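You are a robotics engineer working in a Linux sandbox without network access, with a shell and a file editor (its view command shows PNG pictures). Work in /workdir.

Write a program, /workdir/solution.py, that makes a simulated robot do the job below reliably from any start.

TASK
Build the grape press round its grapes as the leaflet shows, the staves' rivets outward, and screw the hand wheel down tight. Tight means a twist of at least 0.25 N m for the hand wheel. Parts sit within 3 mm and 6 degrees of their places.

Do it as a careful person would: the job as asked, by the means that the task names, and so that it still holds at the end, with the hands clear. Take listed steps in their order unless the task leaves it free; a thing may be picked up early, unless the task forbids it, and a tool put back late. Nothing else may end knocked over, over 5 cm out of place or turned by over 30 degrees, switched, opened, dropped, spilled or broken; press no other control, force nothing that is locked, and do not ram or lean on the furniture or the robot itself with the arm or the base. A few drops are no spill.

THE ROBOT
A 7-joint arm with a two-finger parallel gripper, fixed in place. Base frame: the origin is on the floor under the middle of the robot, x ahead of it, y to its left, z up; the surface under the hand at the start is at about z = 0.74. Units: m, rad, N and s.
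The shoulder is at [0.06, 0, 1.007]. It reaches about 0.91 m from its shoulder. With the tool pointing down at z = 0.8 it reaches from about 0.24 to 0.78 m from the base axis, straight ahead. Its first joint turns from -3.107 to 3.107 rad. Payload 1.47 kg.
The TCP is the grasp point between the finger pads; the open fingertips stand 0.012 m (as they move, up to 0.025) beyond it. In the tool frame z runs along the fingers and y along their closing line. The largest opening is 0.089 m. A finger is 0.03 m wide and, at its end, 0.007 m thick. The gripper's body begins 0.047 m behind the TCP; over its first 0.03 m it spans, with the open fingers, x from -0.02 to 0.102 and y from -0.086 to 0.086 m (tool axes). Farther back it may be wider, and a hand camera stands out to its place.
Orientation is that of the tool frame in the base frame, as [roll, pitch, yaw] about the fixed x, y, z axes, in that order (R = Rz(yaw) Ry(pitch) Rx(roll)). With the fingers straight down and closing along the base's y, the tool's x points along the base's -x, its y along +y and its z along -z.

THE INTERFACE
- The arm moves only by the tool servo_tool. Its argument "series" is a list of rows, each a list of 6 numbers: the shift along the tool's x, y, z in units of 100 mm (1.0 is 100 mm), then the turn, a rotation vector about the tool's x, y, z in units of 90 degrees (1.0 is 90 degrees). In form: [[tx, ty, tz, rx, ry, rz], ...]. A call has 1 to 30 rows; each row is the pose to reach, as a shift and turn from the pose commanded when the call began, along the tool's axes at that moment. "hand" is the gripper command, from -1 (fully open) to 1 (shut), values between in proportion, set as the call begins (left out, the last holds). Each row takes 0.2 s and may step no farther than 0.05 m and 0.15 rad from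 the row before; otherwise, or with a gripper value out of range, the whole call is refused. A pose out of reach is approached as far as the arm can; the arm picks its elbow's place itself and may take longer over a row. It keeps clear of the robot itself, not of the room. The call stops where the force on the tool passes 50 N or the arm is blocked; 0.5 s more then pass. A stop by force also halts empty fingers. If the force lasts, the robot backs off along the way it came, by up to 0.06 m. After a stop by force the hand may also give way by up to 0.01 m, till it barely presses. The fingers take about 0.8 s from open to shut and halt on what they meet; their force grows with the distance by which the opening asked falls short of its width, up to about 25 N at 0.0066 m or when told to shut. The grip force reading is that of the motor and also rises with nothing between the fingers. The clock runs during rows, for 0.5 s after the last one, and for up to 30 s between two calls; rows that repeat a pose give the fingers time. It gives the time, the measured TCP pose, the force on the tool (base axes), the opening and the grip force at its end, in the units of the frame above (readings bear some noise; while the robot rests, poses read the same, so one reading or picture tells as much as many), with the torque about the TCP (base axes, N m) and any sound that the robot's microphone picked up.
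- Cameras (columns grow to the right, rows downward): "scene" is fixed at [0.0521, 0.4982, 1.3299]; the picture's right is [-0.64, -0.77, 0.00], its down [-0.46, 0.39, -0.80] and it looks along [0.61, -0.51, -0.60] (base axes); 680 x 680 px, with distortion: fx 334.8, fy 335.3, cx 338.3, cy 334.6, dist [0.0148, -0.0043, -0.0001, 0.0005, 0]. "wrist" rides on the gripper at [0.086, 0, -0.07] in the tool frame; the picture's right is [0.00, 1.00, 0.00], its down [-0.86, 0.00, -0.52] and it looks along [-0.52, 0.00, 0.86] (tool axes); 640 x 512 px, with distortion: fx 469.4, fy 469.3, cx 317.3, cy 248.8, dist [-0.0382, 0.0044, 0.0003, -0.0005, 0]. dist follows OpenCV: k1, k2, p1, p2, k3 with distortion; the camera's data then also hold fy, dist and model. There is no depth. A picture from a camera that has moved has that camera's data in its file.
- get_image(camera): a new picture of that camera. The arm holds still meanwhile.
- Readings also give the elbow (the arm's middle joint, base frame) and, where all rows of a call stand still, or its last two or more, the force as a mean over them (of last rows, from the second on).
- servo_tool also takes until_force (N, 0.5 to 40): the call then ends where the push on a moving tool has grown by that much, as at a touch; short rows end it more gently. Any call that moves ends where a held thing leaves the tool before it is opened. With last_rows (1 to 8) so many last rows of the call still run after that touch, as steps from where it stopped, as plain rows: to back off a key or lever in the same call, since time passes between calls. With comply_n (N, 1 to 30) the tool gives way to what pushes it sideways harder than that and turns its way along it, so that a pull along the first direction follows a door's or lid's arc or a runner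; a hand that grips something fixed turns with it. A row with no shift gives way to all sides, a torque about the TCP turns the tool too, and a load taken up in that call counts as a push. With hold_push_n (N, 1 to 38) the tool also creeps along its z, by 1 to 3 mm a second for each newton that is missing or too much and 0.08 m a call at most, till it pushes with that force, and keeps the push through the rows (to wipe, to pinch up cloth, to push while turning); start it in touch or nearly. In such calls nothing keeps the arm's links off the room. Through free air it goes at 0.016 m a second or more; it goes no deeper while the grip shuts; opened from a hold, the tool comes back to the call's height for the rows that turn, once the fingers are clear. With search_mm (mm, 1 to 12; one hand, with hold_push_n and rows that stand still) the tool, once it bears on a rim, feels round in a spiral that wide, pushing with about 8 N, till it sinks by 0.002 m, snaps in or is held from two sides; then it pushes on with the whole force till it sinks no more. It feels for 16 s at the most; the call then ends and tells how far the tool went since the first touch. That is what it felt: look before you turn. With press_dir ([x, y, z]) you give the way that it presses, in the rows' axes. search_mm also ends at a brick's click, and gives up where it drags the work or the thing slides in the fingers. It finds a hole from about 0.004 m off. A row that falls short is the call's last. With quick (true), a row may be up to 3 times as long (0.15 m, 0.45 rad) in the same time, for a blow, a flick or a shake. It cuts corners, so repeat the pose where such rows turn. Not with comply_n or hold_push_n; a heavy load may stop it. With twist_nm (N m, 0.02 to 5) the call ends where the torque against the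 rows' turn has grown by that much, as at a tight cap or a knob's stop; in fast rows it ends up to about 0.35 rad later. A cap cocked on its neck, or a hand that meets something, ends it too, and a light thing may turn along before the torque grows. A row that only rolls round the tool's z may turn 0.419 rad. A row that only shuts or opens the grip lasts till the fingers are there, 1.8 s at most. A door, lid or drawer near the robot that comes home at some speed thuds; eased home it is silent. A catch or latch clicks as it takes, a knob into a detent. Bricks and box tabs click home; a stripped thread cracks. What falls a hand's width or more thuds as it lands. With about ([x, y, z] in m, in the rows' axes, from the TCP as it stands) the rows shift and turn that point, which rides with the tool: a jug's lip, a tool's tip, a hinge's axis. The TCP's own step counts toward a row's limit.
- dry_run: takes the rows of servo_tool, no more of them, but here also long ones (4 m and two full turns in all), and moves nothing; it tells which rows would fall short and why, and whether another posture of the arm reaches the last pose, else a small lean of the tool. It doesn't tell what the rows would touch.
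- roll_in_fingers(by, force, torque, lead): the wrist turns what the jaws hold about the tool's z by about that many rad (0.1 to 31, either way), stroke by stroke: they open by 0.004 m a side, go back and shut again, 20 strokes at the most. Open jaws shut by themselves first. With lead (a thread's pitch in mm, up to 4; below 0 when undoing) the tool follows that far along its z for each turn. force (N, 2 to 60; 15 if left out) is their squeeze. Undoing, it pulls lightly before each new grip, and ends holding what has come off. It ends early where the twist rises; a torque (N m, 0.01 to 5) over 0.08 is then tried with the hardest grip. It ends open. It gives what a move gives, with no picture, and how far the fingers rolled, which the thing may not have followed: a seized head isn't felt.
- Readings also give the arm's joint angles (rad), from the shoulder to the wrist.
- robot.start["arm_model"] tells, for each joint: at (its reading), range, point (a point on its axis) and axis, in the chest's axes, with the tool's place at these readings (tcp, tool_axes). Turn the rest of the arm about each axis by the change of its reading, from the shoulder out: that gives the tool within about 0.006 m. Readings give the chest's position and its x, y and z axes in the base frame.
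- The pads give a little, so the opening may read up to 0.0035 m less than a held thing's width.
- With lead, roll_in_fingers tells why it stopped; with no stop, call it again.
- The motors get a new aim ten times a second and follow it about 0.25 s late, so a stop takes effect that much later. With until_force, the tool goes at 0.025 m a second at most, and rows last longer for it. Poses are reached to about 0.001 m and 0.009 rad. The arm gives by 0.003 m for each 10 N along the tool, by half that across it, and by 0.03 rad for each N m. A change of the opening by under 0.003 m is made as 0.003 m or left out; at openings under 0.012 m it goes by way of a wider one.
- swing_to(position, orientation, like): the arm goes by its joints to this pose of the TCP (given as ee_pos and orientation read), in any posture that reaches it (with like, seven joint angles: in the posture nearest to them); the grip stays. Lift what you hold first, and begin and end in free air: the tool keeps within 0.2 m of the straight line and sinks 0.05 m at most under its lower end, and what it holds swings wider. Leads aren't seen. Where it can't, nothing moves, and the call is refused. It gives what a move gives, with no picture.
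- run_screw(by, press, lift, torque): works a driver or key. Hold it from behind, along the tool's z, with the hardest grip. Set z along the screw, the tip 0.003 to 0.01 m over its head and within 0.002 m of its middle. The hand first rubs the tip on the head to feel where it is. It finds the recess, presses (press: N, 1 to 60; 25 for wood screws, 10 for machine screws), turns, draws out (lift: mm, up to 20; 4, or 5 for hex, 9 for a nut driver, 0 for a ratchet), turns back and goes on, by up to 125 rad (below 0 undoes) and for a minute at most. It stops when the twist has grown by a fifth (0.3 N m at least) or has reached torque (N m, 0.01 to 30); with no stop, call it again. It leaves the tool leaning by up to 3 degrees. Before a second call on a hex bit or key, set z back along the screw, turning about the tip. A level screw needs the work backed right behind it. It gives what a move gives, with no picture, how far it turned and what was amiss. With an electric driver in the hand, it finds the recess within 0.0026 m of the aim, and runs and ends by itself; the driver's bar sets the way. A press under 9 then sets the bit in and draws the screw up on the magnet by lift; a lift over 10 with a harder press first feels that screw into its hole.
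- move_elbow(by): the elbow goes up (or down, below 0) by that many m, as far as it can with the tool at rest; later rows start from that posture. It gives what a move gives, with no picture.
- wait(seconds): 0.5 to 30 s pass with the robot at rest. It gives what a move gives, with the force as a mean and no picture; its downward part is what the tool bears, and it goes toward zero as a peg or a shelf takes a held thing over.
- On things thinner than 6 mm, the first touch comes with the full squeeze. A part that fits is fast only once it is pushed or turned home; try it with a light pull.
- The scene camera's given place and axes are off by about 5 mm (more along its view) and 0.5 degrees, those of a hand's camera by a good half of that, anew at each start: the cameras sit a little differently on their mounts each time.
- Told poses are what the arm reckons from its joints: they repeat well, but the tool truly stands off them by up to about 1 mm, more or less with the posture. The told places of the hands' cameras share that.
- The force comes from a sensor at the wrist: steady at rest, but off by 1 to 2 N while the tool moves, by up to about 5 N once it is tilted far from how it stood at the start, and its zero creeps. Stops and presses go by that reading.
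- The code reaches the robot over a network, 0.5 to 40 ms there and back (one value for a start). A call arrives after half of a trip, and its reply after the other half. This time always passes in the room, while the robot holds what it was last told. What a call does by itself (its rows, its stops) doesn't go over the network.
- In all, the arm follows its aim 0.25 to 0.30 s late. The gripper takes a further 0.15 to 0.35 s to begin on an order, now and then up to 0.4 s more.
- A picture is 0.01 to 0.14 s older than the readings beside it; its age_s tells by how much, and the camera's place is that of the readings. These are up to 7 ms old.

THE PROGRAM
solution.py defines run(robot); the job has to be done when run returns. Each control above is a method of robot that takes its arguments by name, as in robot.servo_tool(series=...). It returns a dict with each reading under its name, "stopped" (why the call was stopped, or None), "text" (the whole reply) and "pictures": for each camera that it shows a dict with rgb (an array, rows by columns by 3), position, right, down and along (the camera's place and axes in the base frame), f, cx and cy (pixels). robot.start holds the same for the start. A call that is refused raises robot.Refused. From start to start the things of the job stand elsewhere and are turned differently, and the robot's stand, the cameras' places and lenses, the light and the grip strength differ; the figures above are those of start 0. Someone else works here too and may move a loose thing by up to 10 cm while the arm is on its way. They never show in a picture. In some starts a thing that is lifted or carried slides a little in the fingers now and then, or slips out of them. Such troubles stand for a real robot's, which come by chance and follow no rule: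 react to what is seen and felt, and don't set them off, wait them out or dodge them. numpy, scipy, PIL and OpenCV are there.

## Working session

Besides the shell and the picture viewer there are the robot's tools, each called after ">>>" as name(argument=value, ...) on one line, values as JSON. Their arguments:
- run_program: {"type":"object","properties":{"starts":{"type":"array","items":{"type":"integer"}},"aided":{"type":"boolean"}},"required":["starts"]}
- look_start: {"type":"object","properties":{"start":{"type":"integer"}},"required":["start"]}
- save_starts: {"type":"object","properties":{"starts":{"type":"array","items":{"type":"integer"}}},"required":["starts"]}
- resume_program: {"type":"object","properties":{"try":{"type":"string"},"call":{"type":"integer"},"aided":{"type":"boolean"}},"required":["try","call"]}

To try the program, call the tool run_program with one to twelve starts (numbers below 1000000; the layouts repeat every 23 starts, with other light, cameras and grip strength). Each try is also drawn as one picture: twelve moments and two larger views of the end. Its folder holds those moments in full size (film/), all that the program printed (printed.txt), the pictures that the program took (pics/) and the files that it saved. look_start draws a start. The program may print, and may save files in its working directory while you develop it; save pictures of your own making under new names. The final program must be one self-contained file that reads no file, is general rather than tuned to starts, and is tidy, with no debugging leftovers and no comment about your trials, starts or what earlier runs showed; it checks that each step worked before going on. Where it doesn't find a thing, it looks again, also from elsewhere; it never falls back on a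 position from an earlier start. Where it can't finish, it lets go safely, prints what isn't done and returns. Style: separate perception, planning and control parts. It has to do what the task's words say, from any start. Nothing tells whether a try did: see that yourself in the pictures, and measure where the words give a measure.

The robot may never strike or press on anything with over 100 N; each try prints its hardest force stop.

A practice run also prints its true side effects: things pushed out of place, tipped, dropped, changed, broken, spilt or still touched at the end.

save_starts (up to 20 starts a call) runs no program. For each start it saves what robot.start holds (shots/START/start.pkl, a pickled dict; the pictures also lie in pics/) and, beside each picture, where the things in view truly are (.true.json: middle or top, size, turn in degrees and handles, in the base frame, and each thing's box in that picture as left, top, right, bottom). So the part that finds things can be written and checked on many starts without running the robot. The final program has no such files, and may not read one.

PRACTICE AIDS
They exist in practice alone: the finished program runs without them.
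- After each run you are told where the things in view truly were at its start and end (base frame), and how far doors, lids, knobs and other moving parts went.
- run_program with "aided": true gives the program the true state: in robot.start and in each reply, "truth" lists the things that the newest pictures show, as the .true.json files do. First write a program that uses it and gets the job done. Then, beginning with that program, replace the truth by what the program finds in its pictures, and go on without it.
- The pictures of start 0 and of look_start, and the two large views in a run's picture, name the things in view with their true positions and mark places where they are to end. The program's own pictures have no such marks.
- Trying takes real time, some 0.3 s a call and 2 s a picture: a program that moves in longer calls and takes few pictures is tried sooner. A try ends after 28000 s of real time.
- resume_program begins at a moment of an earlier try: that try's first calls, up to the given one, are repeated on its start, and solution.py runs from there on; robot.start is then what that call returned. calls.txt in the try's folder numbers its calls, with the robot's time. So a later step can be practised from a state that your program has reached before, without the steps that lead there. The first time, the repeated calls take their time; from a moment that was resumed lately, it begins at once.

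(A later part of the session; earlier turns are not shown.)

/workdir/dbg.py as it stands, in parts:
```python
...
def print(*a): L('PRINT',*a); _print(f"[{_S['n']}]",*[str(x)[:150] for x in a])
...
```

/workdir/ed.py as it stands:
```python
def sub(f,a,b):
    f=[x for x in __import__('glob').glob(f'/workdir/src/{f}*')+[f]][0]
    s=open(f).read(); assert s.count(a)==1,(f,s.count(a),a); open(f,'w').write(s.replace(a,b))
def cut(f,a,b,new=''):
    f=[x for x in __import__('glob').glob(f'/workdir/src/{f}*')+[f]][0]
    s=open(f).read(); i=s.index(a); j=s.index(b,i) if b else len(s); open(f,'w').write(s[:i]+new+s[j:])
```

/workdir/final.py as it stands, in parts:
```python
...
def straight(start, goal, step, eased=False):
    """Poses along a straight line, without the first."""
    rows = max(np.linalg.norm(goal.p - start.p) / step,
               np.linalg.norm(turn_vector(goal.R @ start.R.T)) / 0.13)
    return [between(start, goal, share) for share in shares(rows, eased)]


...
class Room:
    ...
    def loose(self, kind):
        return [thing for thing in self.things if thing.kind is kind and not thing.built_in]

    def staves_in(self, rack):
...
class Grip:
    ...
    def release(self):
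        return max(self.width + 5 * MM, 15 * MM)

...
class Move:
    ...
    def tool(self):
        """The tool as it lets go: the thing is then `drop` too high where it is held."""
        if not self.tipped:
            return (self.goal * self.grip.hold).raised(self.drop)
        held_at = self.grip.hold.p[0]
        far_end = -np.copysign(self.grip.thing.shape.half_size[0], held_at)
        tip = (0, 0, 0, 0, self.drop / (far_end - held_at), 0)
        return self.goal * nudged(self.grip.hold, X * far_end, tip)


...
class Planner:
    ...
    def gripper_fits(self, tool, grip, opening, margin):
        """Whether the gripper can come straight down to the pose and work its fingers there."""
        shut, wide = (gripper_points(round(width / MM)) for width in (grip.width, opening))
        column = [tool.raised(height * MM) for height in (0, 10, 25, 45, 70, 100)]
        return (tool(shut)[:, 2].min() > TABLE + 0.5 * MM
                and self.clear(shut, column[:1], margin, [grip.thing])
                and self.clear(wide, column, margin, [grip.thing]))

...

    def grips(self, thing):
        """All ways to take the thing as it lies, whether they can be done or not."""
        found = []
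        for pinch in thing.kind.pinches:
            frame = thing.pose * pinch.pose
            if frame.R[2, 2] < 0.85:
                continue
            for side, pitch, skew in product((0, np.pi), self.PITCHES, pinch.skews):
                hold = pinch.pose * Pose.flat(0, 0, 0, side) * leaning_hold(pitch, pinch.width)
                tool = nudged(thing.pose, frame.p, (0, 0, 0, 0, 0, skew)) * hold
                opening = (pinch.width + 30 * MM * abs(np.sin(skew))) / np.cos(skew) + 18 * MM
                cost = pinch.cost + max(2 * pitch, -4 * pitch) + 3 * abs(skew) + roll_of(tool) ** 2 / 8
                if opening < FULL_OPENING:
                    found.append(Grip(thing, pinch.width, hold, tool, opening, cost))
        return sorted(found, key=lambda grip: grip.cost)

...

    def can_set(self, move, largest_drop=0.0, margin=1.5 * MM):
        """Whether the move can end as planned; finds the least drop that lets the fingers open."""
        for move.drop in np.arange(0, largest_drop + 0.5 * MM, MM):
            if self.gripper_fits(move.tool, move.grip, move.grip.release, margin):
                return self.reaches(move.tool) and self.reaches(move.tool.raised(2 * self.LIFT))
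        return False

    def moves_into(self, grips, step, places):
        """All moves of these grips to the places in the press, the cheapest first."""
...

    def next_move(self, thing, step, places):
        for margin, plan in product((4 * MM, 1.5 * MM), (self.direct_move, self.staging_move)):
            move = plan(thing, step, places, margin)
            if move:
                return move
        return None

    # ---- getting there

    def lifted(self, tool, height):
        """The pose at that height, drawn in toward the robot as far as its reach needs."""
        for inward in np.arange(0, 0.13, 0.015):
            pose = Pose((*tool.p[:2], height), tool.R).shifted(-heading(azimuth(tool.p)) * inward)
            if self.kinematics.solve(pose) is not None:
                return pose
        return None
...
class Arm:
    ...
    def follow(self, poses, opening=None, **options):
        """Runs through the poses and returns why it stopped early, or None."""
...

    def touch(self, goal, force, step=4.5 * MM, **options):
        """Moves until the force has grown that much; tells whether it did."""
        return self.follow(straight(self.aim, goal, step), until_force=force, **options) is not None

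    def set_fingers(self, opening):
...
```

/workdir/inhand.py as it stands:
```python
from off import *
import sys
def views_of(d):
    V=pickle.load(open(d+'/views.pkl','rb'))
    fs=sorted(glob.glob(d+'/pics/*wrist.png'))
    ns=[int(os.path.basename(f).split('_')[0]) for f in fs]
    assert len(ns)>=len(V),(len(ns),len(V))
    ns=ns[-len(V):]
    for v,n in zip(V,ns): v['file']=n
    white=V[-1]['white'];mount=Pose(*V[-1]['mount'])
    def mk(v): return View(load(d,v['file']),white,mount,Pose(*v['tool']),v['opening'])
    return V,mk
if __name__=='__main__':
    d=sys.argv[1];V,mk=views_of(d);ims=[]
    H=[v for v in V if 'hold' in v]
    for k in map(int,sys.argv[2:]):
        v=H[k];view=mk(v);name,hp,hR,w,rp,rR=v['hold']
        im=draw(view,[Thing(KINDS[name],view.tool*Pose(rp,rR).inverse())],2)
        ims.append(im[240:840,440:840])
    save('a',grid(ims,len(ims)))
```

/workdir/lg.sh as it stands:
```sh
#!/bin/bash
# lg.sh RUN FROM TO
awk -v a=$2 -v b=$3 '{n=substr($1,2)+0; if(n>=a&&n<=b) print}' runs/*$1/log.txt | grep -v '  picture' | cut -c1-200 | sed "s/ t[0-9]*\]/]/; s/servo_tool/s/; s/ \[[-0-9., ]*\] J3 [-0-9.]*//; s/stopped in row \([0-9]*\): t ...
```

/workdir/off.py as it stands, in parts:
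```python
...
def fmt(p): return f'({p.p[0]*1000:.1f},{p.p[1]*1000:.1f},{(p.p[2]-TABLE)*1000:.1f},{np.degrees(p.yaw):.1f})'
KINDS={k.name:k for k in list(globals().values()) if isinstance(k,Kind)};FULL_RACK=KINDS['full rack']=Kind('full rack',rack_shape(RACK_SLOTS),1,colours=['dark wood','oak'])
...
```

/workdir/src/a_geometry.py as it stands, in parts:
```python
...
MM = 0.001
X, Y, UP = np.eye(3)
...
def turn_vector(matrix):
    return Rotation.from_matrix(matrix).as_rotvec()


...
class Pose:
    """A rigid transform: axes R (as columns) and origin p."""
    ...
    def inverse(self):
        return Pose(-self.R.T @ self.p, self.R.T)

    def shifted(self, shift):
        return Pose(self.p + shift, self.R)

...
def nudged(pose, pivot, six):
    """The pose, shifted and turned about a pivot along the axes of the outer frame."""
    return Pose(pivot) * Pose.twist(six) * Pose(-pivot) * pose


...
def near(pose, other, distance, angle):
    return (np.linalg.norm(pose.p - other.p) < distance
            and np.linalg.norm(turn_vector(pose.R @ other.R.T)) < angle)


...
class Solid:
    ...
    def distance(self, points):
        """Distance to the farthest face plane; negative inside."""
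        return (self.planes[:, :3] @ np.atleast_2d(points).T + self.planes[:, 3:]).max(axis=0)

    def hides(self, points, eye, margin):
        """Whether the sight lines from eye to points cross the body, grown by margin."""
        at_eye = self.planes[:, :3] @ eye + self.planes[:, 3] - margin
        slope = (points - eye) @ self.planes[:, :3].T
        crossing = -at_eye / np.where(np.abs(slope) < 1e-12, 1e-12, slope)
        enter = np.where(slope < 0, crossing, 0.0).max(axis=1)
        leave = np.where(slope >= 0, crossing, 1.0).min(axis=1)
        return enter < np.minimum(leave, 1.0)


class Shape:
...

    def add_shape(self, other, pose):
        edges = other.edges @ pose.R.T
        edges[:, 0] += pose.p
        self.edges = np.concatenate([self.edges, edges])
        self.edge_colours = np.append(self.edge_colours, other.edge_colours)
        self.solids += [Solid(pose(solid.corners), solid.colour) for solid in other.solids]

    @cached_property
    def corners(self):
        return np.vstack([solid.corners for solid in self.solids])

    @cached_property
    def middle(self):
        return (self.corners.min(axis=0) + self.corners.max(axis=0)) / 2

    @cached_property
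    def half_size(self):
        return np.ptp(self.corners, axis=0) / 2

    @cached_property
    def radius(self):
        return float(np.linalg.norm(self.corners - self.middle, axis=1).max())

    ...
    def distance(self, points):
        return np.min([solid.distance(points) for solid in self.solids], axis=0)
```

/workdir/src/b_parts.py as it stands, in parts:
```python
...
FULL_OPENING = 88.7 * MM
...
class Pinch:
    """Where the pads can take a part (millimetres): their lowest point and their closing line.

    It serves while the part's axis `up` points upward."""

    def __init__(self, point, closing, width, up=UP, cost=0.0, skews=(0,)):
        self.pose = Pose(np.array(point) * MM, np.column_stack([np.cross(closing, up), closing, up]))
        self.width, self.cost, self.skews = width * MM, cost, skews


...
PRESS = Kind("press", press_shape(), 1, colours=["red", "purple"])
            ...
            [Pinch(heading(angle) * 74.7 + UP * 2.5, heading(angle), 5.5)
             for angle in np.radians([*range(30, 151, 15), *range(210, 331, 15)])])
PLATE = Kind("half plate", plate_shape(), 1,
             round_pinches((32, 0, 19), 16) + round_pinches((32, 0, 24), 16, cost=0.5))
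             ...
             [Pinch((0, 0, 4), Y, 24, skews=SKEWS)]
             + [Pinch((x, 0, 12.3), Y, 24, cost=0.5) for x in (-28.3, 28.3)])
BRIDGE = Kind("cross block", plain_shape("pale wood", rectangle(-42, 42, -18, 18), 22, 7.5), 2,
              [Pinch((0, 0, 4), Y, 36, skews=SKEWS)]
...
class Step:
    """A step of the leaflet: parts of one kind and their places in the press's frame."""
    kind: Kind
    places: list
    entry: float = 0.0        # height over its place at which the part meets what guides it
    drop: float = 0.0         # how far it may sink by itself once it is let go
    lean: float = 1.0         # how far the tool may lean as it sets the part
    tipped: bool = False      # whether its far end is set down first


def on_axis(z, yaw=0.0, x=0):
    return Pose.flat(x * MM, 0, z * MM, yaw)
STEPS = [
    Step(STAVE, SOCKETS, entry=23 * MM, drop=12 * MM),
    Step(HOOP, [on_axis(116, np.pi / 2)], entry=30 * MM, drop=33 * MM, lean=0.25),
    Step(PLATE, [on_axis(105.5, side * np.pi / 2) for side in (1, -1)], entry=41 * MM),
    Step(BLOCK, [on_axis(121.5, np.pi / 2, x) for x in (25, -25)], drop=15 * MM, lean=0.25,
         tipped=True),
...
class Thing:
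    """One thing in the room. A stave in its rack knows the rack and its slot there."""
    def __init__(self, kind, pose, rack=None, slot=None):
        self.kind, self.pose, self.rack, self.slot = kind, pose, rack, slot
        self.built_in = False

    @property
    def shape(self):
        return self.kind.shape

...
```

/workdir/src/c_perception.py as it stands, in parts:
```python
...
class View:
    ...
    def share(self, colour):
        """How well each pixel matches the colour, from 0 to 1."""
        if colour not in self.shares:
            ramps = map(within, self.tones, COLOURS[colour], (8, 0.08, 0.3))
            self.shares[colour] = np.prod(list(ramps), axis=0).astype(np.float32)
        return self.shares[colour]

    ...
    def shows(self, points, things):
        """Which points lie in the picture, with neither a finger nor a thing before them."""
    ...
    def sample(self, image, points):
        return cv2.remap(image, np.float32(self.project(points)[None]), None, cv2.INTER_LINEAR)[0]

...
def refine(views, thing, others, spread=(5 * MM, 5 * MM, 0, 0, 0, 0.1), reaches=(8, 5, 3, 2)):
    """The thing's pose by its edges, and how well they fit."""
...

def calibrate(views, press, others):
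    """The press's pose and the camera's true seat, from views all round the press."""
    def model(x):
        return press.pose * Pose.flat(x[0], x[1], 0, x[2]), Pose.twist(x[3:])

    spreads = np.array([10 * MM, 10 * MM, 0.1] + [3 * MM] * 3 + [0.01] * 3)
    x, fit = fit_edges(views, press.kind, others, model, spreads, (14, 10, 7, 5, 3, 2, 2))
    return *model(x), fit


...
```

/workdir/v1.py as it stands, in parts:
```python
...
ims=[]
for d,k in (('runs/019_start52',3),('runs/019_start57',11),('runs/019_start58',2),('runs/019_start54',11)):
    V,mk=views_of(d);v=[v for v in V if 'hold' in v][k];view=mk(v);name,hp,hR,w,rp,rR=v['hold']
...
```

```bash
cd /workdir
cat > v2.py <<'EOF'
from inhand import *
d='runs/019_start60';V,mk=views_of(d)
print(V[-1]['truth'][:2]);print([t['name'] for t in V[-1]['truth']])
EOF
python3 v2.py | cut -c1-900; for d in runs/019_*; do echo "${d: -2}:"; grep -A8 'height_over_goal' $d/log.txt | grep refine | grep -v rack | tail -n +13 | cut -d' ' -f4- | sed 's/, /,/g; s/ [0-9.]*s$//; s/(.*) //'; done
```

```text
[{'name': 'oak stave', 'centre': [0.585, 0.11, 0.831], 'size': [0.014, 0.026, 0.11], 'yaw': 60.0, 'tilt': 0, 'foot_top_z': [0.776, 0.886]}, {'name': 'oak stave', 'centre': [0.516, 0.11, 0.831], 'size': [0.014, 0.026, 0.11], 'yaw': 121.0, 'tilt': 1, 'foot_top_z': [0.776, 0.886]}]
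['oak stave', 'oak stave', 'oak stave', 'oak stave', 'oak stave', 'oak stave', 'oak stave', 'oak stave', 'oak stave', 'oak stave', 'oak stave', 'oak stave', 'press hoop', 'half plate', 'dark block', 'half plate']
52:
hoop fit 0.53 d[1.5,-2.5,2.7]r[-0.7,-0.5,1.2]
half plate fit 0.67 d[0.6,-0.1,0.0]r[-0.1,-0.0,-0.4]
half plate fit 0.61 d[-0.8,-0.3,-0.2]r[0.0,0.1,0.2]
dark block fit 0.52 d[0.4,0.5,-0.5]r[0.1,0.1,-0.0]
dark block fit 0.43 d[-0.1,0.2,-0.0]r[0.4,-0.5,-0.3]
cross block fit 0.72 d[0.1,0.3,0.3]r[-0.1,-0.2,0.2]
washer fit 0.56 d[0.9,0.1,0.4]r[0.2,0.1,-0.0]
hand wheel fit 0.70 d[-0.7,-0.4,-0.6]r[-0.0,-0.8,-8.9]
53:
hoop fit 0.66 d[-0.1,1.0,-0.8]r[-0.3,0.9,1.3]
half plate fit 0.75 d[0.5,0.6,0.0]r[-0.0,-0.1,0.0]
half plate fit 0.54 d[0.5,-0.7,-0.0]r[0.2,-0.1,0.1]
dark block fit 0.52 d[0.1,2.0,-0.2]r[0.9,0.0,0.5]
dark block fit 0.56 d[-0.3,1.6,0.1]r[0.1,0.5,0.4]
cross block fit 0.67 d[1.0,-0.3,0.4]r[0.0,-0.1,0.1]
washer fit 0.75 d[-0.0,-0.6,0.8]r[-0.0,0.0,-0.0]
hand wheel fit 0.41 d[-0.1,-0.3,0.7]r[0.2,0.2,0.4]
54:
hoop fit 0.52 d[-1.2,0.7,0.1]r[-0.3,-0.1,-1.0]
56:
hoop fit 0.66 d[-1.2,-1.6,-0.8]r[0.5,1.1,-1.4]
half plate fit 0.53 d[0.3,0.5,0.0]r[0.0,-0.3,0.0]
half plate fit 0.37 d[0.4,0.2,0.5]r[-0.3,-0.1,-0.5]
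dark block fit 0.38 d[-0.2,-0.9,-0.5]r[0.2,0.1,0.5]
dark block fit 0.27 d[-0.4,0.8,-0.2]r[0.1,-0.1,0.2]
cross block fit 0.66 d[0.5,0.0,0.3]r[0.0,-0.0,-0.1]
washer fit 0.70 d[1.6,-1.3,0.8]r[0.0,0.1,-0.1]
hand wheel fit 0.67 d[-1.2,-0.6,-1.1]r[-0.4,-0.5,-7.1]
57:
hoop fit 0.53 d[0.6,1.1,0.3]r[-0.1,-0.0,-0.2]
half plate fit 0.70 d[0.6,-0.6,-0.6]r[-0.1,-0.3,-0.3]
half plate fit 0.55 d[-0.5,-0.2,0.9]r[-0.1,-0.0,-0.1]
dark block fit 0.58 d[-0.7,1.6,-0.5]r[-0.1,0.4,-0.2]
dark block fit 0.59 d[-0.1,-0.4,-0.5]r[-0.0,-0.0,0.3]
cross block fit 0.77 d[-0.9,-0.3,0.0]r[-0.2,-0.2,-0.0]
washer fit 0.73 d[-0.2,-0.3,0.1]r[0.0,-0.2,0.0]
hand wheel fit 0.41 d[-0.1,0.3,0.1]r[0.1,-0.2,-1.0]
58:
hoop fit 0.56 d[-0.1,1.6,-0.1]r[-0.4,0.1,-0.1]
59:
hoop fit 0.62 d[0.1,-2.2,1.2]r[0.0,-0.2,-0.3]
half plate fit 0.78 d[-0.2,0.0,0.4]r[-0.1,-0.0,0.0]
60:
hoop fit 0.66 d[0.4,-0.3,-1.2]r[0.0,0.9,-1.0]
half plate fit 0.71 d[0.0,0.2,0.1]r[0.1,0.1,-1.2]
half plate fit 0.73 d[1.3,0.1,-0.1]r[-0.3,-0.3,-0.3]
dark block fit 0.54 d[-0.2,-0.3,-0.4]r[-0.2,0.0,0.3]
dark block fit 0.53 d[-0.0,1.8,-0.2]r[0.5,-0.5,0.4]
cross block fit 0.69 d[0.2,-0.5,0.6]r[-0.1,0.0,0.1]
washer fit 0.62 d[0.2,-0.0,0.7]r[-0.1,0.0,0.0]
hand wheel fit 0.48 d[-0.0,-0.2,0.7]r[-0.1,0.2,-0.5]
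```

```bash
cd /workdir && cat > v2.py <<'EOF'
from inhand import *
for d in ('runs/019_start60','runs/019_start52','runs/019_start56'):
    V,mk=views_of(d);last=None
    P=[Pose(p,R) for n,p,R,b in V[-1]['things'] if n=='press'][0];print(d,fmt(P))
    for v in V:
        if v['n']<245 or not v['truth']: continue
        s=' '.join(f"{t['name'][:5]}{np.round((np.array(t['centre'])-P.p)*1e3,1).tolist()}y{t['yaw']}t{t['tilt']}" for t in sorted(v['truth'],key=lambda t:(t['name'],t['centre'][1])) if t['name']!='oak stave' and np.hypot(*(np.array(t['centre'])-P.p)[:2])<.05 and t['centre'][2]<.885)
        if s!=last and s: print(v['n'],s.replace(', ',','))
        last=s
EOF
python3 v2.py | cut -c1-250
```

```text
runs/019_start60 (551.6,51.1,0.0,0.0)
252 press[-1.6,-1.1,124.0]y90.0t0
269 half [-1.6,28.9,124.0]y89.0t0 press[-1.6,-1.1,124.0]y90.0t0
285 half [-0.6,-32.1,124.0]y-90.0t0 half [-1.6,28.9,124.0]y89.0t0 press[-1.6,-1.1,124.0]y90.0t0
301 half [1.4,-32.1,124.0]y-90.0t0 half [-1.6,28.9,124.0]y89.0t0 press[-1.6,-1.1,124.0]y90.0t0
316 dark [23.4,0.9,134.0]y90.0t0 half [1.4,-32.1,124.0]y-90.0t0 half [-1.6,28.9,124.0]y89.0t0 press[-1.6,-1.1,124.0]y90.0t0
runs/019_start52 (449.3,150.8,0.0,0.1)
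252 press[1.7,-1.8,124.0]y-89.0t0
267 half [1.7,-30.8,124.0]y-90.0t0 press[0.7,-2.8,124.0]y-89.0t0
289 half [1.7,-30.8,124.0]y-90.0t0 half [-0.3,29.2,124.0]y90.0t0 press[0.7,-2.8,124.0]y-89.0t0
305 dark [-23.3,0.2,134.0]y90.0t0 half [1.7,-30.8,124.0]y-90.0t0 half [-0.3,29.2,124.0]y90.0t0 press[0.7,-2.8,124.0]y-89.0t0
runs/019_start56 (551.2,99.7,0.0,0.0)
247 press[-2.2,-0.7,124.0]y-91.0t0
262 half [-0.2,31.3,124.0]y90.0t0 press[-2.2,-0.7,124.0]y-91.0t0
278 half [-0.2,-29.7,124.0]y-90.0t0 half [-0.2,31.3,124.0]y90.0t0 press[-2.2,-0.7,124.0]y-91.0t0
309 dark [23.8,1.3,134.0]y-90.0t0 half [-0.2,-29.7,124.0]y-90.0t0 half [-0.2,31.3,124.0]y90.0t0 press[-2.2,-0.7,124.0]y-91.0t0
```

```bash
cd /workdir && ./lg.sh 019_start60 278 302
```

```text
[278] s 30 {} (528.5,-23.3,253.9,41.2,t4.2) w16.1 F [-0.3,-0.1,-0.6] 
[279] s 12 {} (551.8,18.4,253.1,74.8,t7.0) w16.1 F [-0.4,-0.2,-0.6] 
[280] hold_seen half plate fit 0.71 d[0.8,0.3,0.8]r[-0.4,0.2,0.0]
[281] s 2 {} (551.2,17.8,254.0,74.8,t6.6) w16.1 F [-0.3,0.0,-0.8] 
[282] s 24 {uf6.0} (552.3,17.9,151.5,74.8,t6.6) w16.1 F [-1.3,0.1,3.6] 
[282] height_over_goal -0.0
[283] s 3 {h0.53} (552.2,18.0,151.5,74.8,t6.6) w20.8 F [-0.2,-0.1,0.2] 
[284] s 3 {} (552.4,17.6,238.9,74.8,t6.8) w20.8 F [-0.2,-0.2,-0.2] 
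[285] refine half plate (553.2,51.1,105.3,-90.3,t0.4) fit 0.73 d[1.3,0.1,-0.1]r[-0.3,-0.3,-0.3]
[285] next_move dark block from (378.2,-280.1,0.0,3.6,t0.0) lean 0.12 roll 0.8 open 42 to (526.6,51.1,121.5,90.0,t0.0) drop 9 
[286] s 12 {h0.05} (349.4,-282.8,238.3,3.8,t6.7) w41.5 F [-0.2,0.0,-0.2] 
[287] s 4 {} (348.6,-281.6,109.4,3.9,t6.7) w41.5 F [-0.2,-0.1,0.1] 
[288] near dark block 0.86 d[1.5,-1.5,0.0]r[0.0,0.0,0.0]
[288] refine dark block (380.1,-280.9,0.0,3.9,t0.0) fit 0.89 d[0.4,0.7,-0.0]r[0.0,-0.0,0.3]
[288] next_move dark block from (380.1,-280.9,0.0,3.9,t0.0) lean 0.12 roll 0.8 open 42 to (526.6,51.1,121.5,90.0,t0.0) drop 9 
[289] s 3 {h0.05} (350.4,-283.7,57.3,3.7,t7.1) w41.5 F [-0.4,-0.1,0.1] 
[290] s 5 {uf6.0} (351.1,-282.4,39.2,3.6,t7.1) w41.5 F [-0.3,-0.1,0.0] 
[291] s 3 {h1.0} (351.2,-282.4,39.3,3.6,t6.9) w24.0 F [-0.5,0.0,0.1] 
[292] s 5 {uf15.0} (350.8,-282.8,60.8,3.6,t6.8) w24.0 F [-0.3,-0.1,-0.4] 
[293] s 13 {} (351.0,-283.1,266.5,3.6,t6.8) w24.0 F [-0.4,-0.1,-0.4] 
[294] s 23 {} (525.6,27.8,266.6,89.6,t0.2) w24.0 F [-0.4,-0.3,-0.3] 
[295] s 2 {} (526.2,27.6,251.8,90.1,t0.2) w24.0 F [-0.3,-0.1,-0.1] 
[296] hold_seen dark block fit 0.76 d[0.2,0.4,0.3]r[-0.1,-0.5,0.5]
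[297] s 2 {} (526.4,26.3,251.6,90.1,t1.2) w24.0 F [-0.3,-0.2,-0.3] 
[298] s 19 {uf6.0} (526.2,26.8,168.3,90.1,t1.2) w24.0 F [-0.4,0.0,-0.3] 
[298] height_over_goal -0.5
[299] s 3 {h0.35} (526.2,26.7,168.4,90.6,t1.2) w28.8 F [-0.4,-0.1,0.1] 
[300] s 3 {} (526.1,26.7,259.5,90.6,t1.2) w28.8 F [-0.2,-0.2,-0.1] 
[301] refine dark block (526.4,50.8,121.1,90.4,t0.2) fit 0.54 d[-0.2,-0.3,-0.4]r[-0.2,0.0,0.3]
[301] next_move dark block from (463.4,-386.3,0.0,-4.9,t0.0) lean 0.12 roll 0.7 open 42 to (576.6,51.1,121.5,90.0,t0.0) drop 9 
[302] s 15 {h0.05} (434.4,-384.0,258.8,-4.7,t6.9) w42.0 F [-0.4,-0.1,0.1] 
```

```bash
cd /workdir && cat > v2.py <<'EOF'
from inhand import *
for d,ns in (('runs/019_start58',(235,255,265,277,314)),('runs/019_start52',(240,252,284,289)),('runs/019_start54',(249,293))):
    V,mk=views_of(d);last=None
    P=[Pose(p,R) for n,p,R,b in V[-1]['things'] if n=='press'][0];c=np.round(P.p/.05)*.05;print(d,fmt(P))
    for n in ns:
        v=min(V,key=lambda v:abs(v['n']-n))
        S=[(np.degrees(np.arctan2(*(np.array(t['centre'])-c)[1::-1])),np.hypot(*(np.array(t['centre'])-c)[:2])*1e3,t['tilt']) for t in v['truth'] if t['name']=='oak stave']
        print(v['n'],' '.join(f'{a:.0f}:{r:.1f}t{t}' for a,r,t in sorted(S)),[np.round((np.array(t['centre'])-c)[:2]*1e3).tolist() for t in v['truth'] if 'hoop' in t['name']])
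EOF
python3 v2.py | cut -c1-250; ./lg.sh 019_start58 263 279
```

```text
runs/019_start58 (550.4,0.4,-0.0,0.1)
232 -151:69.8t0 -120:69.5t0 -90:69.0t0 -60:69.5t0 -30:69.5t0 0:69.0t0 30:69.5t0 60:69.5t0 90:70.0t0 120:69.0t0 150:69.5t0 180:68.0t0 [[-158.0, 161.0]]
255 -151:69.8t0 -120:69.5t0 -90:67.0t2 -60:69.5t0 -30:69.5t0 0:69.0t0 30:69.5t0 60:69.5t0 90:70.0t0 120:69.0t0 150:69.5t0 180:70.0t0 [[0.0, 2.0]]
265 -151:69.8t0 -120:69.5t0 -90:67.0t2 -60:69.5t0 -30:69.5t0 0:69.0t0 30:69.5t0 60:69.5t0 90:70.0t0 120:69.0t0 150:69.5t0 180:70.0t0 [[0.0, 2.0]]
277 -151:69.8t0 -120:69.5t0 -90:68.0t2 -60:69.5t0 -30:69.5t0 0:69.0t0 30:69.5t0 60:69.5t0 90:70.0t0 120:69.0t0 150:69.5t0 180:70.0t0 [[0.0, 1.0]]
314 -150:69.0t0 -120:69.0t0 -90:69.0t0 -60:69.5t0 -30:69.0t0 0:69.0t0 30:69.5t0 60:69.5t0 90:70.0t0 120:69.0t0 150:69.5t0 180:70.0t0 [[0.0, 1.0]]
runs/019_start52 (449.3,150.8,0.0,0.1)
239 -180:70.0t0 -150:69.5t0 -120:69.0t0 -90:69.0t0 -60:69.0t0 -29:69.8t0 1:69.0t0 30:69.5t0 60:70.3t0 90:69.0t0 120:69.5t0 150:69.5t0 [[-96.0, 233.0]]
252 -180:70.0t0 -150:69.5t0 -120:69.0t0 -90:68.0t2 -60:69.0t0 -29:69.8t0 1:69.0t0 30:69.5t0 60:68.1t2 90:69.0t0 120:69.5t0 150:69.5t0 [[1.0, -1.0]]
284 -180:70.0t0 -150:69.5t0 -120:69.0t0 -90:69.0t1 -60:69.0t0 -29:69.8t0 1:69.0t0 30:69.5t0 60:69.5t1 90:69.0t0 120:69.5t0 150:69.5t0 [[0.0, -2.0]]
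289 -180:70.0t0 -150:69.5t0 -120:69.0t0 -90:69.0t1 -60:69.0t0 -29:69.8t0 1:69.0t0 30:69.5t0 60:69.5t1 90:69.0t0 120:69.5t0 150:69.5t0 [[0.0, -2.0]]
runs/019_start54 (550.8,99.3,-0.0,0.1)
249 -150:69.5t0 -120:69.5t0 -90:69.0t0 -60:67.2t2 -30:69.5t0 0:70.0t0 30:69.5t0 60:69.5t0 90:70.0t0 120:69.0t0 150:69.5t0 180:70.0t0 [[-1.0, 1.0]]
293 -150:69.5t0 -120:69.5t0 -90:69.0t0 -60:68.1t1 -30:69.5t0 0:70.0t0 30:69.5t0 60:69.5t0 90:70.0t0 120:69.0t0 150:69.5t0 180:70.0t0 [[0.0, 0.0]]
[263] s 11 {} (397.5,-111.1,252.7,-73.8,t0.1) w16.0 F [-0.1,-0.2,-0.1] 
[264] s 11 {} (551.4,-32.0,252.5,-60.0,t0.1) w16.0 F [-0.2,-0.5,-0.2] 
[265] hold_seen half plate fit 0.71 d[-0.3,-0.0,0.1]r[0.0,0.0,-0.1]
[266] s 2 {} (549.6,-31.8,253.2,-60.0,t0.1) w16.0 F [-0.2,-0.6,-0.7] 
[267] s 24 {uf6.0} (551.1,-32.2,189.5,-60.0,t0.2) w16.0 F [-0.2,-0.3,-0.3] touch17
[267] height_over_goal 39.4
[268] s 2 {} (550.4,-32.0,199.2,-60.0,t0.4) w16.0 F [0.1,-0.5,-0.3] 
[269] s 4 {} (550.4,-31.7,253.4,-60.0,t0.3) w16.0 F [0.0,-0.4,-0.6] 
[270] s 2 {} (550.3,-31.7,253.1,-60.0,t0.3) w16.0 F [0.0,-0.3,-0.4] 
[271] hold_seen half plate fit 0.63 d[-0.6,-0.1,0.8]r[-0.8,5.6,0.7]
[272] s 3 {} (551.6,-33.4,252.9,-59.4,t6.1) w16.0 F [-0.1,-0.4,-0.5] 
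[273] s 24 {uf6.0} (552.0,-34.2,188.3,-59.3,t6.1) w16.0 F [-0.4,-0.5,-0.4] touch17
[273] height_over_goal 37.6
[274] s 2 {} (550.9,-33.4,198.8,-59.3,t6.1) w16.0 F [-0.5,-0.7,-0.3] 
[275] s 4 {} (550.8,-32.8,254.8,-59.3,t5.9) w16.0 F [-0.3,-0.4,-0.5] 
[276] s 2 {} (551.5,-33.7,253.8,-59.3,t5.9) w16.0 F [-0.3,-0.6,-0.4] 
[277] hold_seen half plate fit 0.58 d[-0.6,-0.4,-0.7]r[0.0,4.3,0.8]
[278] s 2 {} (551.9,-35.1,253.7,-58.6,t10.2) w16.0 F [-0.1,-0.5,-0.6] 
[279] s 24 {uf6.0} (552.2,-36.0,189.2,-58.6,t10.0) w16.0 F [-0.7,-0.2,1.2] touch17
[279] height_over_goal 39.4
```

```bash
cd /workdir && cat > t6.py <<'EOF'
from inhand import *
import collections,re
R=collections.defaultdict(list)
for d in sorted(glob.glob('runs/019_*')):
    V,mk=views_of(d)
    ns=[int(l[1:].split()[0]) for l in open(d+'/log.txt') if ' refine ' in l and 'rack' not in l]
    for k,v in enumerate(V[:-1]):
        T=[Thing(KINDS[n],Pose(p,R_)) for n,p,R_,b in v['things']]
        new=[i for i,(a,b) in enumerate(zip(v['things'],V[k+1]['things'])) if b[3] and not a[3]]
        if not new: continue
        t=T[new[0]];O=[x for x in T if x is not t];view=mk(v);row=[]
        for sh in ((0,0,0),(.004,0,0),(0,.004,0),(0,0,.015),(.012,.012,0)):
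            g=Thing(t.kind,t.pose.shifted(np.array(sh)))
            pose,fit=refine([view],g,O,(3*MM,3*MM,1*MM,.02,.02,.05),(14,10,6,4,2,2))
            row+=[fit,np.linalg.norm(pose(t.shape.middle)-g.middle)*1e3,np.degrees(np.linalg.norm(turn_vector(pose.R@t.pose.R.T)))]
        R[t.kind.name].append(row)
np.set_printoptions(precision=2,suppress=True,linewidth=150)
for k,a in R.items():
    a=np.array(a);print(k,len(a),'\n  min',a.min(0),'\n  med',np.median(a,0),'\n  max',a.max(0))
EOF
OMP_NUM_THREADS=1 python3 t6.py
```

```text
stave 96 
  min [0.13 0.04 0.07 0.09 0.26 0.1  0.05 0.33 0.1  0.17 0.29 0.09 0.   0.   0.  ] 
  med [0.34 0.95 0.6  0.26 3.07 0.63 0.31 3.68 0.66 0.31 4.18 0.87 0.12 2.04 0.4 ] 
  max [0.64 7.79 1.69 0.57 8.18 1.57 0.59 7.78 1.86 0.56 5.85 2.42 0.56 7.68 2.06]
hoop 8 
  min [0.4  0.86 0.27 0.41 2.87 0.27 0.37 2.37 0.22 0.22 2.27 0.59 0.06 0.62 0.15] 
  med [0.44 1.29 1.07 0.45 4.09 1.12 0.47 3.5  1.05 0.25 2.79 1.75 0.08 1.81 0.66] 
  max [ 0.49  1.86  1.44  0.5   5.17  1.42  0.52  5.18  1.45  0.3   3.8   2.6   0.22 13.24  2.36]
half plate 11 
  min [0.81 0.16 0.1  0.82 2.62 0.02 0.74 3.36 0.09 0.21 0.81 0.09 0.06 1.47 0.1 ] 
  med [0.86 0.69 0.25 0.89 3.42 0.23 0.84 4.05 0.23 0.44 2.35 0.22 0.13 2.31 0.58] 
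  max [0.93 1.3  1.21 0.91 4.65 1.36 0.92 4.66 1.12 0.64 3.83 0.47 0.29 5.15 6.28]
dark block 10 
  min [0.73 0.24 0.13 0.74 3.6  0.13 0.6  1.35 0.19 0.33 0.56 0.37 0.18 0.09 0.17] 
  med [0.87 0.9  0.41 0.87 4.3  0.45 0.85 2.93 0.39 0.54 1.65 1.   0.27 0.82 0.81] 
  max [0.93 1.98 0.81 0.94 4.87 0.82 0.93 4.76 0.62 0.67 3.26 2.08 0.37 1.89 1.65]
cross block 5 
  min [0.93 0.33 0.05 0.52 1.2  0.07 0.92 3.72 0.07 0.33 3.09 0.15 0.11 0.61 0.04] 
  med [0.94 0.63 0.15 0.94 3.09 0.16 0.94 4.35 0.15 0.49 3.71 0.35 0.12 1.26 0.23] 
  max [0.94 0.98 0.26 0.94 4.88 0.31 0.95 4.51 0.26 0.53 4.28 0.52 0.13 3.57 0.55]
washer 5 
  min [0.41 0.21 0.05 0.42 2.89 0.04 0.41 3.91 0.03 0.25 0.16 0.02 0.03 0.21 0.  ] 
  med [0.44 0.7  0.08 0.43 3.98 0.07 0.44 4.31 0.1  0.28 0.56 0.09 0.06 0.54 0.  ] 
  max [0.47 1.93 0.11 0.46 4.25 0.1  0.48 5.48 0.12 0.37 1.78 0.15 0.07 1.27 0.02]
```

```bash
cd /workdir && for d in runs/019_start{52,53,56,57,60}; do grep -A6 'hold_seen dark' $d/log.txt | grep -E 'hold_seen|until_force|height|refine|hand' | cut -d' ' -f3- | sed "s/, /,/g; s/ [0-9.]*s$//; s/ F .*//; s/servo_tool//; s/origin.*at pads//;s/{.*}//; s/dark block//" | tr '\n' ' ' | sed 's/hold_seen/\n/g; s/  */ /g'; grep -A7 'hold_seen dark' $d/log.txt | grep refine | cut -d' ' -f6- | tr '\n' ' '; done
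```

```text
 fit 0.82 d[0.0,0.1,0.0]r[-0.0,-0.4,0.2] 19 (425.4,126.3,169.1,90.1,t0.5) w24.0 height_over_goal -0.2 3 (425.3,126.3,168.8,90.1,t0.5) w28.7 
 fit 0.58 d[-0.3,-0.5,-0.0]r[0.1,-0.0,-0.6] 19 (474.9,125.9,168.7,89.8,t0.6) w24.0 height_over_goal 0.2 3 (474.9,125.8,168.7,89.8,t0.6) w28.7 (424.6,151.2,121.0,90.1,t0.1) fit 0.52 d[0.4, 0.5, -0.5]r[0.1, 0.1, -0.0] 0.0s (474.3,151.1,121.5,-90.2,t0.6) fit 0.43 d[-0.1, 0.2, -0.0]r[0.4, -0.5, -0.3] 0.0s 
 fit 0.73 d[0.4,0.3,0.5]r[-0.1,-0.1,0.2] 19 (574.2,-24.6,169.4,90.4,t0.1) w23.9 height_over_goal 0.0 3 (574.2,-24.6,169.4,90.4,t0.1) w28.8 
 fit 0.79 d[0.4,0.5,0.4]r[-0.1,-0.3,0.5] 19 (524.2,-25.3,168.8,90.3,t1.2) w23.9 height_over_goal 0.1 3 (524.2,-25.3,168.8,90.3,t1.2) w28.8 (574.8,2.4,121.3,-89.6,t0.9) fit 0.52 d[0.1, 2.0, -0.2]r[0.9, 0.0, 0.5] 0.0s (524.3,1.9,121.6,-89.6,t0.5) fit 0.56 d[-0.3, 1.6, 0.1]r[0.1, 0.5, 0.4] 0.0s 
 fit 0.52 d[-0.2,0.5,0.1]r[-0.1,-0.4,0.6] 19 (525.7,76.1,169.7,90.5,t0.2) w24.1 height_over_goal 0.3 3 (525.6,76.1,169.7,90.5,t0.2) w28.7 
 fit 0.52 d[-0.5,-0.0,-0.2]r[0.0,-0.4,-0.1] 19 (575.1,75.5,168.8,90.2,t0.4) w24.1 height_over_goal -0.3 3 (575.1,75.6,168.9,90.2,t0.4) w28.7 (525.9,98.9,121.0,90.5,t0.3) fit 0.38 d[-0.2, -0.9, -0.5]r[0.2, 0.1, 0.5] 0.0s (575.8,100.5,121.3,90.3,t0.1) fit 0.27 d[-0.4, 0.8, -0.2]r[0.1, -0.1, 0.2] 0.0s 
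 fit 0.57 d[-0.7,-0.4,0.6]r[0.1,-0.3,-0.1] 19 (575.0,76.0,169.2,89.8,t0.9) w24.0 height_over_goal 0.1 3 (574.9,76.0,169.3,89.8,t0.9) w28.8 
 fit 0.44 d[-0.6,-0.2,0.5]r[0.1,-0.4,-0.4] 19 (625.3,75.3,169.2,90.3,t0.1) w24.0 height_over_goal 0.2 3 (625.0,75.3,169.1,90.1,t0.2) w28.8 (574.5,101.1,121.0,89.7,t0.4) fit 0.58 d[-0.7, 1.6, -0.5]r[-0.1, 0.4, -0.2] 0.0s (625.1,99.1,121.0,-89.7,t0.0) fit 0.59 d[-0.1, -0.4, -0.5]r[-0.0, -0.0, 0.3] 0.0s 
 fit 0.76 d[0.2,0.4,0.3]r[-0.1,-0.5,0.5] 19 (526.2,26.8,168.3,90.1,t1.2) w24.0 height_over_goal -0.5 3 (526.2,26.7,168.4,90.6,t1.2) w28.8 
 fit 0.56 d[0.0,0.5,0.2]r[-0.1,-0.1,0.5] 18 (576.4,27.0,169.1,90.5,t0.2) w24.0 height_over_goal 0.4 3 (576.3,27.0,169.2,90.5,t0.3) w28.8 (526.4,50.8,121.1,90.4,t0.2) fit 0.54 d[-0.2, -0.3, -0.4]r[-0.2, 0.0, 0.3] 0.0s (576.7,53.0,121.3,90.4,t0.7) fit 0.53 d[-0.0, 1.8, -0.2]r[0.5, -0.5, 0.4] 0.0s 
```

```bash
cd /workdir && cp -r src /tmp/src_bak && cat > /tmp/e.py <<'EOF'
from ed import *
# ---- geometry
sub('a','''    def hides(self, points, eye, margin):
        return np.any(''','''    @cached_property
    def core(self):
        """Points spread through the inside."""
        points = self.middle + self.half_size * np.random.default_rng(0).uniform(-1, 1, (20000, 3))
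        return points[self.distance(points) < -1.2 * MM][:240]

    def hides(self, points, eye, margin):
        return np.any(''')
# ---- parts
sub('b','''    It serves while the part's axis `up` points upward."""

    def __init__(self, point, closing, width, up=UP, cost=0.0, skews=(0,)):''','''    It serves while the part's axis `up` points upward. Some serve only to shove the part."""

    def __init__(self, point, closing, width, up=UP, cost=0.0, skews=(0,), lifts=True):''')
sub('b','''self.width, self.cost, self.skews = width * MM, cost, skews''','''self.width, self.cost, self.skews, self.lifts = width * MM, cost, skews, lifts''')
sub('b','''*range(210, 331, 15)])])''','''*range(210, 331, 15)])]
            + [Pinch((x, 0, 3), Y, 14, lifts=False) for x in (-94, 94)])''')
sub('b','''for x in (-28.3, 28.3)])''','''for x in (-28.3, 28.3)]
             + [Pinch((x, 0, 22), Y, 24, lifts=False) for x in (-24, 24)])''')
sub('b','''    tipped: bool = False      # whether its far end is set down first
''','''    tipped: bool = False      # whether its far end is set down first
    lead_in: float = 0.0      # how far along its x it keeps aside as it enters
''')
sub('b','''for side in (1, -1)], entry=41 * MM),''','''for side in (1, -1)], entry=41 * MM,
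         lead_in=-2 * MM),''')
sub('b','''        self.built_in = False
''','''        self.place = None         # its place in the press, once it is there
        self.failed_holds = []
''')
# ---- perception
sub('c','''def calibrate(''','''def colour_seen(views, thing, others):
    """How much of the thing shows its colour, in the view that shows least of it."""
    points, shares = thing.pose(thing.shape.core), [1.0]
    for view in views:
        shown = points[view.shows(points, others)]
        if len(shown) > len(points) / 10:
            shares.append(view.sample(view.share(thing.kind.colours[0]), shown).mean())
    return float(min(shares))


def calibrate(''')
# ---- planning
sub('e','''thing.kind is kind and not thing.built_in]
''','''thing.kind is kind and not thing.place]

    def open_places(self, step):
        return [place for place in step.places if all(t.place is not place for t in self.things)]

    def open_steps(self):
        return [step for step in STEPS if self.open_places(step)]
''')
sub('e','''        return max(self.width + 5 * MM, 15 * MM)''','''        return max(self.width + 4.5 * MM, 15 * MM)''')
sub('e','''    tipped: bool = False
    drop: float = 0.0
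''','''    tipped: bool = False
    drop: float = 0.0
    shove: bool = False       # whether the thing only slides there
''')
sub('e','''        held_at = self.grip.hold.p[0]
        far_end = -np.copysign(self.grip.thing.shape.half_size[0], held_at)
        tip = (0, 0, 0, 0, self.drop / (far_end - held_at), 0)
        return self.goal * nudged(self.grip.hold, X * far_end, tip)''','''        held_at, half_size = self.grip.hold.p[0], self.grip.thing.shape.half_size
        far_end = np.array([-np.copysign(half_size[0], held_at), 0, half_size[2] / 2])
        tip = (0, 0, 0, 0, self.drop / (far_end[0] - held_at), 0)
        return self.goal * nudged(self.grip.hold, far_end, tip)''')
sub('e','''    def grips(self, thing):''','''    def grips(self, thing, lifting=True):''')
sub('e','''            if frame.R[2, 2] < 0.85:''','''            if frame.R[2, 2] < 0.6 or (lifting and not pinch.lifts):''')
sub('e','''                if opening < FULL_OPENING:''','''                cost += 2 * sum(near(hold, failed, 12 * MM, 0.3) for failed in thing.failed_holds)
                if opening < FULL_OPENING:''')
sub('e','''largest_drop=0.0, margin=1.5 * MM):''','''largest_drop=0.0, margin=2 * MM):''')
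cut('e','    def next_move(','    # ---- getting there','''    def shoving_move(self, thing, step, places):
        """A move that slides the thing home from a little beside its place."""
        for move in self.moves_into(self.grips(thing, lifting=False), step, places):
            grip, move.tipped, move.shove = move.grip, False, True
            grip.opening = grip.release
            if (near(move.tool, grip.tool, 20 * MM, 0.3) and abs(move.tool.p[2] - grip.tool.p[2]) < MM
                    and self.gripper_fits(grip.tool, grip, grip.opening, 0.3 * MM)
                    and self.can_set(move, margin=0.3 * MM)):
                return move
        return None

    def next_move(self, thing, step):
        places = self.room.open_places(step)
        if np.linalg.norm((thing.middle - self.room.press.middle)[:2]) < 60 * MM:
            move = self.shoving_move(thing, step, places)
            if move:
                return move
        for margin, plan in product((4 * MM, 1.5 * MM), (self.direct_move, self.staging_move)):
            move = plan(thing, step, places, margin)
            if move:
                return move
        return None

''')
# ---- control
sub('f','''    def touch(self, goal, force, step=4.5 * MM, **options):
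        """Moves until the force has grown that much; tells whether it did."""
        return self.follow(straight(self.aim, goal, step), until_force=force, **options) is not None
''','''    def touch(self, goal, force, detour=lambda pose: pose):
        """Moves until the force has grown that much; tells whether it did."""
        way = [detour(pose) for pose in straight(self.aim, goal, 4.5 * MM)]
        return self.follow(way, until_force=force) is not None
''')
EOF
python3 /tmp/e.py; grep -n built_in src/* dbg.py
cat > t6.py <<'EOF'
from inhand import *
import collections,re
R=collections.defaultdict(list)
for d in sorted(glob.glob('runs/019_*')):
    V,mk=views_of(d)
    for k,v in enumerate(V[:-1]):
        T=[Thing(KINDS[n],Pose(p,R_)) for n,p,R_,b in v['things']]
        if 'hold' in v:
            name,hp,hR,w,rp,rR=v['hold'];view=mk(v);P=[t for t in T if t.kind is PRESS][0]
            held=Thing(KINDS[name],view.tool*Pose(rp,rR).inverse());O=[x for x in T if x is not P]+[held];row=[]
            for sh in ((0,0,0),(.004,0,0),(0,.02,0),(.04,.04,0)):
                g=Thing(PRESS,P.pose.shifted(np.array(sh)))
                pose,fit=refine([view],g,O,(3*MM,3*MM,0,0,0,.02),(10,6,4,2,2));row+=[fit,np.linalg.norm(pose.p-g.pose.p)*1e3]
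            R['press '+name].append(row+[colour_seen([view],held,[])])
        new=[i for i,(a,b) in enumerate(zip(v['things'],V[k+1]['things'])) if b[3] and not a[3]]
        if not new: continue
        t=T[new[0]];O=[x for x in T if x is not t];view=mk(v);row=[]
        for sh in ((0,0,0),(.004,0,0),(0,.004,0),(0,0,.015),(.012,.012,0)):
            row+=[colour_seen([view],Thing(t.kind,t.pose.shifted(np.array(sh))),O)]
        R[t.kind.name].append(row)
np.set_printoptions(precision=2,suppress=True,linewidth=150)
for k,a in sorted(R.items()):
    a=np.array(a);print(k,len(a),'\n  min',a.min(0),'\n  med',np.median(a,0),'\n  max',a.max(0))
EOF
OMP_NUM_THREADS=1 python3 t6.py
```

```text
src/h_job.py:38:                thing.built_in = True
dbg.py:21:    room=_S['room'];_S['views'].append(dict(n=_S['n'],tool=(self.pose.p,self.pose.R),opening=self.opening,truth=r.get('truth'),white=_S['scout'].white,mount=(_S['scout'].mount.p,_S['scout'].mount.R),things=[(t.kind.name,t.pose.p,t.pose.R,t.built_in) for t in room.things]))
cross block 5 
  min [0.99 0.98 0.96 0.95 0.78] 
  med [0.99 1.   0.97 0.96 0.79] 
  max [0.99 1.   0.97 0.97 0.8 ]
dark block 10 
  min [1.   0.93 0.98 0.95 0.56] 
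  med [1.   0.96 0.99 0.98 0.66] 
  max [1.   0.98 1.   0.99 0.75]
half plate 11 
  min [0.99 0.97 0.92 0.94 0.76] 
  med [1.   0.99 0.99 0.96 0.93] 
  max [1. 1. 1. 1. 1.]
hoop 8 
  min [0.68 0.56 0.58 0.56 0.26] 
  med [0.74 0.69 0.67 0.58 0.32] 
  max [0.79 0.7  0.82 0.64 0.48]
press cross block 5 
  min [0.63 0.17 0.58 4.15 0.   0.01 0.   0.   1.  ] 
  med [0.73 0.57 0.66 4.47 0.02 0.49 0.02 0.   1.  ] 
  max [0.8  0.77 0.69 4.81 0.05 1.48 0.09 1.57 1.  ]
press dark block 10 
  min [0.61 0.26 0.51 3.16 0.03 0.07 0.   0.   0.93] 
  med [0.69 0.47 0.62 4.13 0.08 0.43 0.   0.12 0.98] 
  max [0.8  0.78 0.67 4.54 0.12 1.72 0.04 0.78 1.  ]
press half plate 23 
  min [0.64 0.01 0.51 3.74 0.02 0.03 0.   0.   0.98] 
  med [0.8  0.33 0.73 4.05 0.07 0.63 0.02 0.54 1.  ] 
  max [0.88 1.3  0.85 4.42 0.36 3.73 0.06 2.81 1.  ]
press hand wheel 7 
  min [0.   0.   0.   0.   0.   0.   0.   0.   0.99] 
  med [0.66 0.22 0.52 4.21 0.02 0.73 0.   0.   0.99] 
  max [0.79 0.94 0.67 4.98 0.09 2.35 0.06 2.03 1.  ]
press hoop 8 
  min [0.56 0.05 0.55 3.31 0.   0.   0.   0.   0.84] 
  med [0.81 0.39 0.76 3.58 0.07 0.51 0.03 1.05 0.91] 
  max [0.89 0.76 0.89 4.05 0.31 3.21 0.04 2.26 0.96]
press stave 96 
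  min [0.69 0.05 0.69 3.61 0.01 0.15 0.   0.   0.94] 
  med [0.88 0.26 0.85 4.   0.13 1.05 0.03 0.96 0.98] 
  max [0.96 0.66 0.94 4.53 0.26 4.72 0.07 3.94 1.  ]
press washer 5 
  min [0.61 0.03 0.5  4.01 0.   0.08 0.   0.   0.77] 
  med [0.72 0.45 0.56 4.43 0.04 0.62 0.02 0.64 0.8 ] 
  max [0.82 0.77 0.63 4.7  0.06 2.98 0.04 1.71 0.83]
stave 96 
  min [0.91 0.8  0.8  0.91 0.  ] 
  med [0.99 0.94 0.94 0.99 0.16] 
  max [1.   1.   1.   1.   0.88]
washer 5 
  min [0.86 0.7  0.65 0.68 0.28] 
  med [0.92 0.73 0.76 0.72 0.32] 
  max [0.93 0.8  0.8  0.81 0.36]
```

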